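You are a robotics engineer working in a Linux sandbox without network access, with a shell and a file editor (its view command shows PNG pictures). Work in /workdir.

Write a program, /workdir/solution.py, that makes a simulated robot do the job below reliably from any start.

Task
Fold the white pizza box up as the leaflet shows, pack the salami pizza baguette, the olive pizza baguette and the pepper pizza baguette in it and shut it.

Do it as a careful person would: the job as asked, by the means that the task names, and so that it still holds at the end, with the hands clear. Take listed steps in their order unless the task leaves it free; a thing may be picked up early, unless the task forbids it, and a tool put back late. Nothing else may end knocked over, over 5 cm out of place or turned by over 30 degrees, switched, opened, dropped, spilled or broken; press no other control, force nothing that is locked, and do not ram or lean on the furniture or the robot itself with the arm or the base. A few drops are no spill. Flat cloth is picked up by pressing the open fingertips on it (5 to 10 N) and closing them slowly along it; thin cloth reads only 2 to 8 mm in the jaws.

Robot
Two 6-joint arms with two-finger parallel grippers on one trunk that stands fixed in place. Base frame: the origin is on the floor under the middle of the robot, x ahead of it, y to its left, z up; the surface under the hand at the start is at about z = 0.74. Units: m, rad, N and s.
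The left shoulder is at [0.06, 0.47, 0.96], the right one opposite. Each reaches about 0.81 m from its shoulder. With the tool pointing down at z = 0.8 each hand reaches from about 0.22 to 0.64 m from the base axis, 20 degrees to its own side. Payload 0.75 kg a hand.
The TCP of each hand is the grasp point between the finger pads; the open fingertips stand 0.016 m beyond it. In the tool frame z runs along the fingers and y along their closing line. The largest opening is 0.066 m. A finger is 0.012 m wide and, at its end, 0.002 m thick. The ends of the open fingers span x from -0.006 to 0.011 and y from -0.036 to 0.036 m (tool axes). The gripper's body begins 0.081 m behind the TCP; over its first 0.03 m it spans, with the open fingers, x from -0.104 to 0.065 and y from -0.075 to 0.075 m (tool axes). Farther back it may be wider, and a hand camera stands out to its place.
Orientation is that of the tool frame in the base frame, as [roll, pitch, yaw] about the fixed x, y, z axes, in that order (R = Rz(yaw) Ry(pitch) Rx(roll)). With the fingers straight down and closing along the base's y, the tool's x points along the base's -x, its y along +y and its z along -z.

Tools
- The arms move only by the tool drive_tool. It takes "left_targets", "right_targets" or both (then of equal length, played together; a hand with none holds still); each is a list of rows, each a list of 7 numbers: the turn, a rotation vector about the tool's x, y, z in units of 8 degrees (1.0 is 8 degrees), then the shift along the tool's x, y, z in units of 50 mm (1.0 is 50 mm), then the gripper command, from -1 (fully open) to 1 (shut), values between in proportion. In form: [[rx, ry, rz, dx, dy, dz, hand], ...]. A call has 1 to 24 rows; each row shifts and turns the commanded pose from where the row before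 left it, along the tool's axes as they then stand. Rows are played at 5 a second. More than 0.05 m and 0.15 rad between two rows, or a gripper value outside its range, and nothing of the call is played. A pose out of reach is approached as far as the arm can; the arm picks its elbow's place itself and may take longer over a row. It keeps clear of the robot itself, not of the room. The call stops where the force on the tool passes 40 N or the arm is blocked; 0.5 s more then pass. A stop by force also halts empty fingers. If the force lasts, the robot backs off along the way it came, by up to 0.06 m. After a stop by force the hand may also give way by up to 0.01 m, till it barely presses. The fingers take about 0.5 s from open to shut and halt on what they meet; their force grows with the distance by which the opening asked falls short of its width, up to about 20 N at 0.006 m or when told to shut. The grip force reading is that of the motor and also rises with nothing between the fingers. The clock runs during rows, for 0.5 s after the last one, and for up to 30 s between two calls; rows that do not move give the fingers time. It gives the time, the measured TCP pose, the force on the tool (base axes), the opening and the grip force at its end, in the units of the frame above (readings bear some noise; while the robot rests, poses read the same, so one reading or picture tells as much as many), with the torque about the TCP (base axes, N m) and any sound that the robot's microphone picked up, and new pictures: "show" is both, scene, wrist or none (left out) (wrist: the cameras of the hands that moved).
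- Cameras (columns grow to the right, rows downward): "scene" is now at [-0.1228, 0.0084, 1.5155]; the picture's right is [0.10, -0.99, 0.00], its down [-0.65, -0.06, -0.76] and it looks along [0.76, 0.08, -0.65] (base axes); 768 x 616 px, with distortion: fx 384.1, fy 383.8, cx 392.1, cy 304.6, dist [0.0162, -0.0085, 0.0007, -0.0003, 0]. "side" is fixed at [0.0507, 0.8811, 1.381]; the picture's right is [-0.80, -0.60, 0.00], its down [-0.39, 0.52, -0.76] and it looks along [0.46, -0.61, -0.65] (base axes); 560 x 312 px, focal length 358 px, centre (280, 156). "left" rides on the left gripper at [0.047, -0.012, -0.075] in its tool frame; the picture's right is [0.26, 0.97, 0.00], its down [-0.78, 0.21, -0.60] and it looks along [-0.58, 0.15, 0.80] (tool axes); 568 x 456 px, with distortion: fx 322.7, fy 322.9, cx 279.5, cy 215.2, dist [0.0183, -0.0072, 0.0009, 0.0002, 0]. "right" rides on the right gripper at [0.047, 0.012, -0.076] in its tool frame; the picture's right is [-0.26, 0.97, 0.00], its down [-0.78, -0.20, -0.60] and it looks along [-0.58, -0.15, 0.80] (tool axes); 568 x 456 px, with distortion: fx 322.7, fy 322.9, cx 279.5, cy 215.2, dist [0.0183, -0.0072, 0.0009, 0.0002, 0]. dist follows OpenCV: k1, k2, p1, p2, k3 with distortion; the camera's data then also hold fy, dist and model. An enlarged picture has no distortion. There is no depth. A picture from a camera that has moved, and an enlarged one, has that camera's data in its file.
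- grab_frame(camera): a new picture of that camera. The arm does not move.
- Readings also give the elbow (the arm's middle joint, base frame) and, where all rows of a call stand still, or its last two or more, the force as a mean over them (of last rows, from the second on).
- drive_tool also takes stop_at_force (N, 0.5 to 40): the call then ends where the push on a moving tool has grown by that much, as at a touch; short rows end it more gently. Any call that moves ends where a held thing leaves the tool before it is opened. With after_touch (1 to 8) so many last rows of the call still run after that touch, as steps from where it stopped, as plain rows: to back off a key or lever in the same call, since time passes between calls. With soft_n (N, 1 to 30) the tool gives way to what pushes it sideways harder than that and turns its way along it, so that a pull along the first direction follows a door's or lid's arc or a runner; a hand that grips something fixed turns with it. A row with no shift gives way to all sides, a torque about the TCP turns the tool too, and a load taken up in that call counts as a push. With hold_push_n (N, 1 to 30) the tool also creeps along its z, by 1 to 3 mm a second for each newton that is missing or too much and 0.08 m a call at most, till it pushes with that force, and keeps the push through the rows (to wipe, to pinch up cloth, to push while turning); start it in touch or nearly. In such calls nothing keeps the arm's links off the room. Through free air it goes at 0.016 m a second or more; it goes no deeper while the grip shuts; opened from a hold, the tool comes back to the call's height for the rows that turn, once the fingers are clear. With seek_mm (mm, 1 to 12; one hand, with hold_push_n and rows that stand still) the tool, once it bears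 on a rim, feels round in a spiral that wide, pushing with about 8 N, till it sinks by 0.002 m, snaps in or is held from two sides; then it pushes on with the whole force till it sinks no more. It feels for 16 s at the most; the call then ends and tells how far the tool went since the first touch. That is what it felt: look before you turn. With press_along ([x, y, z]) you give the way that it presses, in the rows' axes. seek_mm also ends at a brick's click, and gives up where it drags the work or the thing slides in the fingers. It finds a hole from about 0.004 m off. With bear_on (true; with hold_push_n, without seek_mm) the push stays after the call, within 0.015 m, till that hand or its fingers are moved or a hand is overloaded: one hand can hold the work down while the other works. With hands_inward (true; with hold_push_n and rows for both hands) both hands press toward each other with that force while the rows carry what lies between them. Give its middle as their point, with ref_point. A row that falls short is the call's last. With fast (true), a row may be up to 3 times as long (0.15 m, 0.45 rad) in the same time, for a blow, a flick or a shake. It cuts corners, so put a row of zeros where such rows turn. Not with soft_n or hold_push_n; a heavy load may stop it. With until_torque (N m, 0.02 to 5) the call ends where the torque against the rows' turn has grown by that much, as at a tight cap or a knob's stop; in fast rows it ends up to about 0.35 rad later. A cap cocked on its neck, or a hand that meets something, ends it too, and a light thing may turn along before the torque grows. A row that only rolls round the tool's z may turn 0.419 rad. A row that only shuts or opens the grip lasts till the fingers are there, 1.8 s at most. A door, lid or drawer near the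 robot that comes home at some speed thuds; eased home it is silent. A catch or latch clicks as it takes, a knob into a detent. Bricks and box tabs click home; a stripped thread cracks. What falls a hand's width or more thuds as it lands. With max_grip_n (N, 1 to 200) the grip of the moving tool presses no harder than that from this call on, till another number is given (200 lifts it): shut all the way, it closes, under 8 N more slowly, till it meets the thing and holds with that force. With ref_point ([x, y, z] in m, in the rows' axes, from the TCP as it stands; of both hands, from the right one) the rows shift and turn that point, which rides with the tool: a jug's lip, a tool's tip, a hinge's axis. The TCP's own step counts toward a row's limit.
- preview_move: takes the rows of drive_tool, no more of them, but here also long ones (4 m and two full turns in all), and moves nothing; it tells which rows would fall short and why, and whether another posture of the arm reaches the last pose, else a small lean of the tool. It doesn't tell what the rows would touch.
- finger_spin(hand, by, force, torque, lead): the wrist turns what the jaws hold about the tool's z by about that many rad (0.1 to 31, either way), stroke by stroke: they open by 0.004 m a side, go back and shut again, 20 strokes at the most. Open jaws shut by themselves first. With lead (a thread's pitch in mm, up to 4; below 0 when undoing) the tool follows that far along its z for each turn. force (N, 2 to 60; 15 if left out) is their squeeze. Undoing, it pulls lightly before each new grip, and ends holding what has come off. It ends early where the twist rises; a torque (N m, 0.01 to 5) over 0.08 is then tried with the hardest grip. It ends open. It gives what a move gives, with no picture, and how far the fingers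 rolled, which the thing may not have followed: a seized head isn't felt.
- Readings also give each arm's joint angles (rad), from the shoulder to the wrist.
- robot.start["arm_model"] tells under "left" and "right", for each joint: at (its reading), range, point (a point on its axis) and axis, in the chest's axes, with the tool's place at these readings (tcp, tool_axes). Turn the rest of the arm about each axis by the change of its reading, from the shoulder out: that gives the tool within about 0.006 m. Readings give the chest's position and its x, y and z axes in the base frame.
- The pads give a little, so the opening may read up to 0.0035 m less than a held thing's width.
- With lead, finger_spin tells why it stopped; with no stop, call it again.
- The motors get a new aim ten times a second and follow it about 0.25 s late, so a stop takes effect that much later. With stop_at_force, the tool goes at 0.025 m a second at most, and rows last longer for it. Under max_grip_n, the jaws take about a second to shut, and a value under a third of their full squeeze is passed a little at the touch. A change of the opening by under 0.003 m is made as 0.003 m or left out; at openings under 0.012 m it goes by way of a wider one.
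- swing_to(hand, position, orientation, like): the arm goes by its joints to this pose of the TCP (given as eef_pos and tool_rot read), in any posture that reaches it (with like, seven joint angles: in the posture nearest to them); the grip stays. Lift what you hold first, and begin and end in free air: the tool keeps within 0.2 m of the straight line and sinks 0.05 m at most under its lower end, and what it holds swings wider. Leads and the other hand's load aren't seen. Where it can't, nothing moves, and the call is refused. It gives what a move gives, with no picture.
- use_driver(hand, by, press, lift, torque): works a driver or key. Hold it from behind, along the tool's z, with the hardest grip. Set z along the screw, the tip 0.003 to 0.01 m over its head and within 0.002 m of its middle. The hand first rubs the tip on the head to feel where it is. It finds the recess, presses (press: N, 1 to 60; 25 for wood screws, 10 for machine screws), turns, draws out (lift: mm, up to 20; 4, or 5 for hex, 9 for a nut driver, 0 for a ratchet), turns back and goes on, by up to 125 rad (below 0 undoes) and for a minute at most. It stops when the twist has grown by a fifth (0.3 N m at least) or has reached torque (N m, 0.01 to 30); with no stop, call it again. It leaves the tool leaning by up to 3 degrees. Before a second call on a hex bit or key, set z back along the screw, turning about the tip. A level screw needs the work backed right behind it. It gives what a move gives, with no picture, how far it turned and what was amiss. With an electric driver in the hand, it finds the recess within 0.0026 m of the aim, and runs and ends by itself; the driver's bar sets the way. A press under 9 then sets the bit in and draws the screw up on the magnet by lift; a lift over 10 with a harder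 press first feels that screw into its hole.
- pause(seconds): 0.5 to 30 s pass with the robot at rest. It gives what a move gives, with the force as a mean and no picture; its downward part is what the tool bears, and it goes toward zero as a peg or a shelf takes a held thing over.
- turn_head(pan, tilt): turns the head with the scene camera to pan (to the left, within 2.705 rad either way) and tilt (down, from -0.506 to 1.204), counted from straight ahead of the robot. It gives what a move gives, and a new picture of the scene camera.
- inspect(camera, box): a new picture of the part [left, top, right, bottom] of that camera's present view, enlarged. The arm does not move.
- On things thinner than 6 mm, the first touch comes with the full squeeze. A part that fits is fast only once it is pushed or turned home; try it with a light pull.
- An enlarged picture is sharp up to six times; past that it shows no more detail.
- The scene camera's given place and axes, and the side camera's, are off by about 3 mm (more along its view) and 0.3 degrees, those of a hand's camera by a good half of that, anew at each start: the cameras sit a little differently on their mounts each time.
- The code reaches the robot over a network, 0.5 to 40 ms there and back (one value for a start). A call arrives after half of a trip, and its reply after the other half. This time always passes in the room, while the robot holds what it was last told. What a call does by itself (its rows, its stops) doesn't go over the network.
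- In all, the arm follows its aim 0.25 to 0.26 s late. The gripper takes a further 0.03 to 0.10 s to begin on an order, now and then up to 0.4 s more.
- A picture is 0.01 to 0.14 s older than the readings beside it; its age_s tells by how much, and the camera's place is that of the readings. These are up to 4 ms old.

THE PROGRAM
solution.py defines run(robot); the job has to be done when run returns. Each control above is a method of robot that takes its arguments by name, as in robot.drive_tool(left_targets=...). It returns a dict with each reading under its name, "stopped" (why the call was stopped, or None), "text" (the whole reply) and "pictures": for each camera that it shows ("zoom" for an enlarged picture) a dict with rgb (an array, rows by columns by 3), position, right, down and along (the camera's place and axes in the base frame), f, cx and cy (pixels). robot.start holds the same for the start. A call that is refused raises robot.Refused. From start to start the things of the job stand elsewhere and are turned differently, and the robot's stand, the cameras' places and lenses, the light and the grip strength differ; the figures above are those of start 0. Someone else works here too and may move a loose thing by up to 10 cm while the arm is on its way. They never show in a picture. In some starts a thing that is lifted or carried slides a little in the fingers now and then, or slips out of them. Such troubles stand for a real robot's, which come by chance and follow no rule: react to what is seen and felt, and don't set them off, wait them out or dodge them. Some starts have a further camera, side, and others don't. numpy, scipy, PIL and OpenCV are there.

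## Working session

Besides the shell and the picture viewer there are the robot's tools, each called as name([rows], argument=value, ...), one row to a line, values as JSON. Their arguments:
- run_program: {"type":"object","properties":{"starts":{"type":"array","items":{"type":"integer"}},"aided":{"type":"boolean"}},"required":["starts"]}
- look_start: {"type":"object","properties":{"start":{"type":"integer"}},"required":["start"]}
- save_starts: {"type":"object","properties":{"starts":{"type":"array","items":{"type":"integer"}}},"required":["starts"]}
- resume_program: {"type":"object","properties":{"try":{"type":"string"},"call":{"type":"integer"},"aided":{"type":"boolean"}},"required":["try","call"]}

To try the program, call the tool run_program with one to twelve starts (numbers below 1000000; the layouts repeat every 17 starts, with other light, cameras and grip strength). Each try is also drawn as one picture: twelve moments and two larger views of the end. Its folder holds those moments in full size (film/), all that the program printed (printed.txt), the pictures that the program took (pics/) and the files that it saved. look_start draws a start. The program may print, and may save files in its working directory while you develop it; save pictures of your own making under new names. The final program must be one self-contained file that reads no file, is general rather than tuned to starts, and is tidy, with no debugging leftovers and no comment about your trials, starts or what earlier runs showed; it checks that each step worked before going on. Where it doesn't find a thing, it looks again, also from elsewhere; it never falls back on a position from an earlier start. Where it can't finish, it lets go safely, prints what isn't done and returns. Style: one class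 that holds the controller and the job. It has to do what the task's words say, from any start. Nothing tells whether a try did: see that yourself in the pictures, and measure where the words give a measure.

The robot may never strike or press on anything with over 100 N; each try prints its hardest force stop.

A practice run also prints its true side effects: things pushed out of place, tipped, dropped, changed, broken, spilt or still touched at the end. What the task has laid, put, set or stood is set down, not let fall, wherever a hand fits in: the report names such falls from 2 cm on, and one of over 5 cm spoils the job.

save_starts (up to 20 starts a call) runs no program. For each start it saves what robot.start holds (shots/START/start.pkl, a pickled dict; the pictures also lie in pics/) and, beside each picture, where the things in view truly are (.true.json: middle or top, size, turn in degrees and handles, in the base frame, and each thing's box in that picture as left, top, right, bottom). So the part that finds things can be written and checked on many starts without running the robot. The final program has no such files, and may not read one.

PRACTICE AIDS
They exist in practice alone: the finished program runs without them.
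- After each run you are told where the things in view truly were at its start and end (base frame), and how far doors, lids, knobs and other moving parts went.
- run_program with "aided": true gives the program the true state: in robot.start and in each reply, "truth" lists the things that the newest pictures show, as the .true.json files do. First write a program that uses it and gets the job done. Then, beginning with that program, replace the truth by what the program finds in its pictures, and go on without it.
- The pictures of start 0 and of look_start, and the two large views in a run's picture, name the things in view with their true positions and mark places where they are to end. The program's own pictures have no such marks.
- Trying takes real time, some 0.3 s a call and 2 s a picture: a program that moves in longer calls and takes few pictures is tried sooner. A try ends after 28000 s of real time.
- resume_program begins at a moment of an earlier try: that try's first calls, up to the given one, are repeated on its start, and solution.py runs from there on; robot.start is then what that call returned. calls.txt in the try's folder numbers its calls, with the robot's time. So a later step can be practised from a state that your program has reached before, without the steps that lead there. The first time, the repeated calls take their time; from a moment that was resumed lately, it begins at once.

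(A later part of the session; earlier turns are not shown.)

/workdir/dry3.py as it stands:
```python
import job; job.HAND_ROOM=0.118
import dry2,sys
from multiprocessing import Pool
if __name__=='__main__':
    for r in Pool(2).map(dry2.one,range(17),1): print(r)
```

```bash
cd /workdir && cat src/b_move.py; cat exp_fault.py
```

```text
class BoxPacker:
    """The controller and the job. A step that misses raises RuntimeError and is tried anew."""

    def __init__(self, robot):
        self.robot, self.reading, self.heard = robot, robot.start, ""
        self.state = np.zeros(len(FIRST_DOUBT))
        self.state[BOX] = WORKSPACE
        self.doubt = np.diag(FIRST_DOUBT**2)
        self.unseen, self.resting = set(), np.zeros(len(HINGE))
        self.random = np.random.default_rng(0)
        self.edge, self.free = 0.25, (1.0, -1.0)
        self.tray = self.food_view = None
        self.tray_moved, self.placed = vec(0, 0, 0), set()
        self.scene, self.surveyed = robot.start["pictures"]["scene"], False
        self.left, self.right = self.arms = [SimpleNamespace(name=name) for name in SHOULDER]
        for arm in self.arms:
            self.take_over(arm)
            arm.opening, arm.adrift = OPEN, True

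    # ---- Driving the arms ----

    def call(self, control, **arguments):
        try:
            reply = getattr(self.robot, control)(**arguments)
        except self.robot.Refused as refusal:
            for arm in self.arms:
                arm.adrift = True
            raise RuntimeError(f"{control} was refused: {refusal}") from refusal
        if "left_eef_pos" in reply:
            self.reading = reply
        self.heard += "".join(line for line in reply["text"].split("\n") if "heard" in line)
        return reply

    def wait(self, seconds):
        for _ in range(seconds // 10):
            self.call("pause", seconds=10)

    def read(self, arm, name):
        return self.reading[f"{arm.name}_{name}"]

    def width(self, arm):
        return self.read(arm, "grip_width")

    def joints(self, arm):
        tool = Rotation.from_euler("xyz", self.read(arm, "tool_rot")).as_matrix()
        return arm_joints(arm.name, self.read(arm, "eef_pos") + tool @ TIP, tool)

    def take_over(self, arm):
        """Go on from the measured pose, which is the commanded one after a stop."""
        arm.aim = arm.farthest = np.clip(self.joints(arm), *JOINT_RANGE)
        arm.way, arm.trim = np.zeros((2, 6))
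        arm.lead = joint_lag(arm.aim, 0)
        arm.sent = self.joints(arm) + arm.lead

    def regain(self, arm):
        """Make the commanded pose known again after the arm has given way by itself.
        Close to the robot's body this is refused, and the arm stays adrift till its next travel."""
        if arm.adrift:
            asked = self.joints(arm)
            with suppress(RuntimeError):
                self.call("swing_to", hand=arm.name, position=list(self.read(arm, "eef_pos")),
                          orientation=list(self.read(arm, "tool_rot")),
                          like=list(self.read(arm, "joint angles")))
                self.take_over(arm)
                arm.sent, arm.lead, arm.adrift = asked, asked - arm.aim, False

    def hand(self, arm, q=None):
        """The pose at which the arm is aimed, or the one that it has at these joint readings."""
        errors = self.state[ARM[arm.name]]
        point, tool = arm_frames(arm.name, (arm.aim if q is None else q) + errors[:6])[:2]
        return self.to_box(point + errors[6:9]), self.box_frame()[1].T @ tool, arm.opening

    def solve(self, arm, point, tool):
        errors = self.state[ARM[arm.name]]
        point, tool = self.to_room(point) - errors[6:9], self.box_frame()[1] @ tool
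        return arm_joints(arm.name, point, tool) - errors[:6]

    def reaches(self, arm, point, tool):
        return within(self.solve(arm, point, tool)[1:3], JOINT_EASE[:, 1:3])

    def leaning(self, arm, point, tool):
        """The tool's axes, leaned toward the shoulder as far as the reach asks."""
        away = point - self.to_box(SHOULDER[arm.name])
        tools = [rotmat(unit(vec(away[1], -away[0], 0)) * np.radians(angle)) @ tool for angle in range(55)]
        return next((tool for tool in tools if self.reaches(arm, point, tool)), tools[-1])

    def facing(self, arm, point, least):
        """The axes of a tool with level fingertips that leans toward its side, easy on the joints."""
        away = heading(point - self.to_box(SHOULDER[arm.name]))
        tools = (Rz(away + SENSE[arm.name] * turn) @ Ry(-lean) @ DOWN
                 for lean in range(least, 55) for turn in range(0, 50, 3))
        easy = (tool for tool in tools if within(self.solve(arm, point, tool), JOINT_EASE))
        return next(easy, Rz(away) @ Ry(-55) @ DOWN)

    def backed(self, arm, pose, distance):
        """A pose drawn back along its fingers by this distance, or as far as the arm reaches."""
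        poses = (moved(pose, -back * pose[1][:, 2]) for back in np.linspace(distance, 0, 12))
        return next((p for p in poses if within(self.solve(arm, *p[:2]), JOINT_RANGE)), pose)

    def rows_to(self, arm, q, opening, leading):
        """The rows that bring the arm to these joint angles, led by what the joints will lag."""
        q = np.clip(q, *JOINT_RANGE)
        change = q - arm.farthest
        if leading:
            turned = (change * arm.way <= 0) & (np.abs(change) > 0.001)
            arm.way = np.where(turned, np.sign(change), arm.way)
            arm.lead = joint_lag(q, arm.way) + arm.trim
        arm.farthest = np.where((change * arm.way > 0) | (not leading), q, arm.farthest)
        (start, first), (end, last) = (arm_frames(arm.name, x)[:2] for x in (arm.sent, q + arm.lead))
        shift, turn = end - start - (last - first) @ TIP, rotvec(first.T @ last)
        count = int(max(np.linalg.norm(shift) / 0.049, np.linalg.norm(turn) / 0.148)) + 1
        arm.aim, arm.sent, arm.opening = q, q + arm.lead, opening
        return [np.r_[turn / count / np.radians(8), shift @ first @ rotmat(turn * k / count) / count / 0.05,
                      np.clip(1 - 2 * opening / OPEN, -1, 1)].tolist() for k in range(count)]

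    def play(self, arms, courses, may_stop=False, **options):
        """Drive each arm through its (joints, opening) targets. Where it may stop, a slip of the
        card is passed over and any other stop ends the move."""
        for arm, course in zip(arms, courses):
            for (q, _), (before, _) in zip(course, [(arm.aim, 0), *course]):
                q[5] = np.unwrap([before[5], q[5]])[1]
                if not within(q, JOINT_RANGE + JOINT_GRACE):
                    raise RuntimeError(f"the {arm.name} arm doesn't reach")
        pressing = "hold_push_n" in options
        if pressing:
            options["press_along"] = (-arm_frames(arms[0].name, arms[0].sent)[1][2]).tolist()
            arms[0].adrift = True
        rows, passed = [], []
        for number, targets in enumerate(zip(*courses), 1):
            new = [self.rows_to(arm, *target, not pressing) for arm, target in zip(arms, targets)]
            count = max(map(len, new))
            rows += zip(*(part + [[0.0] * 6 + part[-1][6:]] * (count - len(part)) for part in new))
            passed += [number] * count
        for first in range(0, len(rows), 24):
            parts = zip(arms, zip(*rows[first:first + 24]))
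            targets = {f"{arm.name}_targets": list(part) for arm, part in parts}
            reply = self.call("drive_tool", **targets, **options)
            if reply["stopped"] or "out of reach" in reply["text"]:
                self.left.adrift = self.right.adrift = True
                for arm in arms:
                    self.take_over(arm)
                if not may_stop:
                    raise RuntimeError(f"the arm was stopped: {reply['stopped'] or 'out of reach'}")
                slip = re.search(r"row (\d+).*left the tool", reply["stopped"] or "")
                if slip:
                    done = passed[first + int(slip[1]) - 1]
                    self.play(arms, [course[done:] for course in courses], may_stop, **options)
                return

    def follow(self, arm, poses, stride=0.025, **options):
        """Move the hand through these poses on straight ways."""
        course = []
        for start, end in zip([self.hand(arm)] + poses, poses):
            shift, turn = end[0] - start[0], rotvec(start[1].T @ end[1])
            count = max(1, np.linalg.norm(shift) / stride, np.linalg.norm(turn) / 0.096)
            course += [(self.solve(arm, start[0] + share * shift, start[1] @ rotmat(share * turn)),
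                        start[2] + share * (end[2] - start[2])) for share in steps(0, 1, 1 / count)]
        self.play([arm], [course], **options)

    def shift(self, arm, offset, **options):
        self.follow(arm, [moved(self.hand(arm), offset)], **options)

    def set_jaws(self, arm, openings, **options):
        self.play([arm], [[(arm.aim, opening) for opening in openings]], **options)

    def arrive(self, arm, pose):
        """Glide to a pose through free air, and trim the joints until the readings agree."""
        start = self.hand(arm)[0]
        self.follow(arm, [moved(pose, share * 0.015 * unit(start - pose[0])) for share in (1, 0.4, 0.12, 0)
                          if share * 0.015 <= np.linalg.norm(start - pose[0])])
        for _ in range(3):
            point, tool, _ = self.hand(arm, self.joints(arm))
            if np.linalg.norm(point - pose[0]) < 0.0015 and np.linalg.norm(rotvec(tool.T @ pose[1])) < 0.01:
                break
            miss = arm.aim - self.joints(arm)
            miss[np.abs(miss) < 0.0012] = 0
            friction = joint_lag(arm.aim, 1) - joint_lag(arm.aim, 0)
            change = np.where(miss * arm.way < 0, -0.3 * np.sign(miss) * friction, 0.9 * miss)
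            arm.trim = np.clip(arm.trim + change, -0.025, 0.025)
            arm.way, arm.farthest = np.where(miss != 0, np.sign(miss), arm.way), arm.aim
            self.set_jaws(arm, [arm.opening])

    def press_down(self, arm, force, **options):
        """Press on what lies just below. The first step takes up the joints' friction."""
        self.shift(arm, (0, 0, -0.002))
        self.set_jaws(arm, [arm.opening] * 10, hold_push_n=force, **options)
        if self.hand(arm, self.joints(arm))[0][2] < -0.008:
            raise RuntimeError("the fingers find nothing to press on")

    def drag(self, arm, offset, force):
        """Slide what lies under the fingertips, make up for what the arm trails, and lift off."""
        self.press_down(arm, force)
        goal = self.hand(arm, self.joints(arm))[0] + offset @ self.box_frame()[1]
        for _ in range(3):
            miss = (goal - self.hand(arm, self.joints(arm))[0]) * (1, 1, 0)
            if np.linalg.norm(miss) > 0.002:
                self.shift(arm, miss, stride=0.007, hold_push_n=force)
        self.lift_off(arm)

    def lift_off(self, arm):
        self.regain(arm)
        self.shift(arm, (0, 0, 0.06))

    def carry(self, place, arms, poses, shares=None, **options):
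        """Slide the box to a place (x, y). Each hand has one pose, or one for each share of the way."""
        start = self.state[BOX].copy()
        change = vec(*place, start[2], 0) - start
        if shares is None:
            shares = steps(0, 1, 0.008 / max(0.016, np.hypot(*change[:2]), 0.23 * abs(change[3])))
        courses = [[] for _ in arms]
        for number, share in enumerate(shares):
            self.state[BOX] = start + share * change
            for arm, course, pose in zip(arms, courses, poses):
                point, tool, opening = pose[number] if isinstance(pose, list) else pose
                course.append((self.solve(arm, point, tool), opening))
        self.state[BOX] = start
        self.play(arms, courses, **options)
        self.state[BOX] = start + change

    def body(self, arm, q, opening):
        """Points on the fingers, the hand and the forearm."""
        errors = self.state[ARM[arm.name]]
        point, tool, _, origins = arm_frames(arm.name, q + errors[:6])
        finger = FINGER + (0, opening / 2, 0)
        hand = point + np.vstack([finger, finger * (1, -1, 1), HAND_BODY[arm.name]]) @ tool.T
        forearm = np.linspace(origins[2], origins[3], 16)[:, None] + 0.032 * np.vstack([np.eye(3), -np.eye(3)])
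        return np.vstack([hand, forearm.reshape(-1, 3)]) + errors[6:9]

    def room_gap(self, points):
        """How far points stay from the platform, the table, the tray and the things beside them."""
        x, y, z = (points - (0, 0, self.state[BOX[2]])).T
        (right, left), front = self.free, self.edge - x
        solids = [(x - PLATFORM_FRONT, z - PLATFORM_HEIGHT), (front, z), (front, z - 0.025, y - right),
                  (front, z - CLUTTER_HEIGHT, np.minimum(y - right + 0.25, left - 0.01 - y))]
        return min(np.max(gaps, 0).min() for gaps in solids)

    def gaps(self, arm, targets):
        """How far the arm stays from everything else at each of these (joints, opening) targets."""
        other = self.left if arm is self.right else self.right
        near = cKDTree(np.vstack([self.card_points(), self.body(other, other.aim, other.opening)]))
        bodies = (self.body(arm, *target) for target in targets)
        return np.array([min(near.query(body, distance_upper_bound=0.05)[0].min(), self.room_gap(body))
                         for body in bodies])

    def travel(self, arm, goal, opening, least=0.008):
        """Take the arm to these joint angles by the clearest of several routes."""
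        self.regain(arm)
        arm.trim, routes = np.zeros(6), [[goal]]
        for lift in np.radians([6, 14, 26, 40]):
            up = vec(0, -lift, 0, 0, 0, 0)
            routes += [[arm.aim + up, goal + up, goal], [arm.aim + up, PARKED, goal + up, goal]]
        best = np.inf
        for route in routes:
            joints = [a + share * (b - a) for a, b in zip([arm.aim] + route, route)
                      for share in steps(0, 1, 1 / max(1, np.linalg.norm((b - a) / JOINT_STRIDE)))]
            if 0.1 * len(joints) < best and all(within(q, JOINT_RANGE) for q in joints):
                course = list(zip(joints, np.linspace(arm.opening, opening, len(joints) + 1)[1:]))
                gaps = self.gaps(arm, course)
                cost = 0.1 * len(course) + (np.maximum(0.045 - gaps, 0)**2).sum() / 0.012**2
                if cost < best and gaps[2:-2].min(initial=1) > least:
                    best, chosen = cost, course
        if best == np.inf:
            raise RuntimeError(f"the {arm.name} arm finds no free way")
        self.play([arm], [chosen])

    def park(self, arm):
        if np.abs(arm.aim - PARKED).max() > 0.1:
            self.travel(arm, PARKED, max(arm.opening, 0.03), least=0)

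    def approach(self, arm, pose, hover=None):
        """Travel to a pose near the card, look from there, and glide in if the box still stands."""
        hover = hover or self.backed(arm, pose, 0.055)
        self.travel(arm, self.solve(arm, *hover[:2]), hover[2])
        before = self.to_room(pose[0])
        self.look(arm)
        if np.linalg.norm(self.to_room(pose[0]) - before) > 0.02:
            raise RuntimeError("the box has moved")
        self.follow(arm, [hover])
        self.arrive(arm, pose)

    def check_place(self, arm, slack, trouble):
        if np.linalg.norm(self.hand(arm, self.joints(arm))[0] - self.hand(arm)[0]) > slack:
            raise RuntimeError(trouble)

    def holds(self, arm):
        return 0.0009 < self.width(arm) < 0.007

    def check_pinch(self, arm):
        if not self.holds(arm):
            raise RuntimeError(f"the {arm.name} hand doesn't hold the card")

    def pinch(self, arm):
        self.set_jaws(arm, [0.022, 0.013, 0, 0, 0])
        self.check_pinch(arm)

    def let_go(self, arm, opening=0.026, back=0.06):
        self.set_jaws(arm, [opening] * 3, max_grip_n=200)
        self.follow(arm, [self.backed(arm, self.hand(arm), back)])

    def clear_view(self, arm, angles):
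        """Park an arm and see where the hinges stand that it has moved."""
        self.expect(angles)
        self.park(arm)
        self.look()

LAY={int(k):np.array(v) for k,v in json.load(open('/workdir/layouts.json')).items()}
FAULT={int(k):v for k,v in CFG['faults'].items()}
Plain=Dev
class Dev(Plain):
    def fault(s):
        if 'layout' not in s.__dict__:
            c=s.true_state()
            if not c: return ['none']
            s.layout=min(LAY,key=lambda i:np.linalg.norm(LAY[i]-c[0][:2]));s.log('LAYOUT',s.layout,FAULT.get(s.layout))
            if FAULT.get(s.layout,[0])[0]=='fetch': job.HAND_ROOM=0.116
        return FAULT.get(s.layout,['none'])
    def find_box(s):
        super().find_box();s.fault()
    def checkpoint(s,k):
        f=s.fault()
        if f[0]=='move' and k==f[1] and not s.__dict__.get('injected') and not s.__dict__.get('raised'):
            s.injected=1;s.log('INJECT move',f)
            s.release_box()
            keep=s.state[BOX].copy();s.fetch_box(keep[:2]+f[2]);s.state[BOX]=keep;s.log('INJECTED',s.truth_line())
        super().checkpoint(k)
    def grasp_baguette(s,arm,*a):
        super().grasp_baguette(arm,*a);f=s.fault()
        if f[0]=='slip' and len(s.placed)==f[1] and not s.__dict__.get('injected'):
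            s.injected=1;kind=list(SLOTS)[f[1]];here=s.hand(arm);slot=moved(s.slot_grip(arm,kind,a[2],s.state[BOX]),(0,0,LIFT))
            s.log('INJECT slip',f);f=list(f)
            if f[2]<0: f[2]=(f[2]-here[0][1])/(slot[0][1]-here[0][1])
            s.follow(arm,[(here[0]+f[2]*(slot[0]-here[0]),here[1]@rotmat(f[2]*rotvec(here[1].T@slot[1])),0.0)],stride=0.015)
            s.set_jaws(arm,[0.06]*3,max_grip_n=200);s.set_jaws(arm,[0]*4)
            s.call('inspect',camera='scene',box=[250,180,560,420])
            s.log('INJECTED',{k:(np.round(s.to_box(np.array(t['centre'])),3).tolist(),t.get('yaw'),t.get('tilt')) for k,t in s.now.items() if 'baguette' in k})
            raise RuntimeError('the held thing left the tool')
```

```bash
cd /workdir && (time python3 dry2.py) 2>&1 | tail -25; awk 'length>119' job.py | wc -l; python3 -m pyflakes job.py; cat dev_solution.py | head -30
```

```text
                                                                                           ~~~~~~~~~~~~~~~~~~~~~~^^^^^^^^^^^^^
  File "/workdir/job.py", line 1482, in grasp_baguette
    leaning = self.sight_leaning(view, point, yaw)
  File "/workdir/job.py", line 1452, in sight_leaning
    ray = unit(self.food_view.place - point)
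               ^^^^^^^^^^^^^^^^^^^^
AttributeError: 'NoneType' object has no attribute 'place'
"""

The above exception was the direct cause of the following exception:

Traceback (most recent call last):
  File "/workdir/dry2.py", line 75, in <module>
    for r in Pool(2).map(one,[int(a) for a in sys.argv[1:]] or range(17),1): print(r)
             ~~~~~~~~~~~^^^^^^^^^^^^^^^^^^^^^^^^^^^^^^^^^^^^^^^^^^^^^^^^^^^
AttributeError: 'NoneType' object has no attribute 'place'

real	0m32.481s
user	1m1.677s
sys	0m0.586s
0
import sys; sys.path.insert(0,'/workdir')
from wrap import run
python3.13: No module named pyflakes
```

```bash
cd /workdir && grep -n "sight_baguette" dry2.py dry3.py; sed -i 's/^\(\s*\)def sight_baguette(\(.*\)$/\1def sight_leaning(s,*a): return None\n\1def sight_baguette(\2/' dry2.py dry3.py; (time python3 dry2.py) 2>&1 | tail -25 | cut -c1-200
```

```text
dry2.py:53:    def sight_baguette(s,v,p,y,h=0): return p,y
   survey/travel l q2 -0; tip_blank r room -2; roll_wall l jump -22; fold_wing l q2 -1; drag r room -13; lift_off r room 7; shut_lid hands 12; push_lid hands 14
L7 rows 3413 [425. 284.] [425. 194.] [435. 179.] [435. 179.] [420. 268.] tray r [-102.   90.] l0 l0 l26 tray r [102. -90.] [435. 179.] [470. 179.] 
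   fold_front_ear hands 16; drag r room -22; lift_off r room -6; lower_lid r room 9; shut_lid hands 12; push_lid hands 14
L8 rows 3414 [402. 206.] [402. 190.] [410. 101.] [410. 170.] [378. 210.] tray r [-98. 110.] l0 l10 l26 tray r [  98. -110.] [418. 170.] 
   tip_blank r room -2; roll_wall l jump -22; raise_front/carry r jump -28; fold_wing l q2 -1; drag r room -13; lift_off r room 7; shut_lid hands 12; push_lid hands 14
L9 rows 3368 [402. 220.] [402. 190.] [410. 115.] [410. 170.] [378. 194.] tray r [-84.  80.] l26 l10 l0 tray r [ 84. -80.] [418. 170.] 
   tip_blank r room -2; roll_wall l jump -22; fold_wing l q2 -1; drag r room -8; lift_off r room 7; shut_lid hands 12; push_lid hands 14
L10 rows 3228 [402. 334.] [402. 244.] [410. 229.] [410. 229.] [378. 258.] tray r [-31.  30.] l26 l10 l0 tray r [ 31. -30.] [418. 229.] 
   tip_blank r room -2; roll_wall l jump -23; fold_front_ear hands 20; fold_wing l q2 2; descend l room 9; grasp_baguette l room 9; lower_lid r room 9; shut_lid hands 12; push_lid hands 14
L11 rows 3348 [402. 211.] [402. 190.] [410. 106.] [410. 170.] [378. 215.] tray r [-105.  110.] l26 l10 l0 tray r [ 105. -110.] [418. 170.] 
   tip_blank r room -2; roll_wall l jump -22; fold_wing l q2 -1; drag r room -13; lift_off r room 7; shut_lid hands 12; push_lid hands 14
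L12 rows 3293 [402.  95.] [375.  95.] [410. -70.] [410. 170.] [378. -71.] r0 r0 r0 [418.   5.] 
   tuck_front/travel hands 19; tuck_front hands 18; fold_wing l q2 -1; shut_lid hands 12; push_lid hands 14
L13 rows 3370 [430. 272.] [430. 190.] [440. 167.] [440. 170.] [425. 246.] tray r [-69.  80.] l0 l10 l26 tray r [ 69. -80.] [475. 170.] 
   fold_front_ear hands 14; drag r room -19; lift_off r room 1; lower_lid r room 9; shut_lid hands 12; push_lid hands 14
L14 rows 3170 [402. 178.] [402. 178.] [410.  13.] [410. 170.] [378.  12.] r18 r0 r26 [418.  88.] 
   fold_wing l q2 -1; shut_lid hands 12; push_lid hands 14
L15 rows 3355 [402. 265.] [402. 190.] [410. 160.] [410. 170.] [378. 249.] tray r [-127.   90.] l0 l10 l26 tray r [127. -90.] [418. 170.] 
   tip_blank r room -2; roll_wall l jump -22; fold_wing l q2 -1; drag r room -24; lift_off r room -6; lower_lid r room 9; shut_lid hands 12; push_lid hands 14
L16 rows 3254 [402. 200.] [402. 190.] [410.  57.] [410. 170.] [378.  56.] tray r [-16.   0.] r26 r10 r26 [418. 132.] 
   roll_wall l jump -22; fold_wing l q2 -1; shut_lid hands 12; push_lid hands 14

real	0m40.947s
user	1m18.137s
sys	0m0.713s
```

```bash
cd /workdir && cp job.py job_ctx19a.py && rm -rf src_ctx19a && cp -r src src_ctx19a && cp dev_solution.py solution.py
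```

```text
(no output)
```

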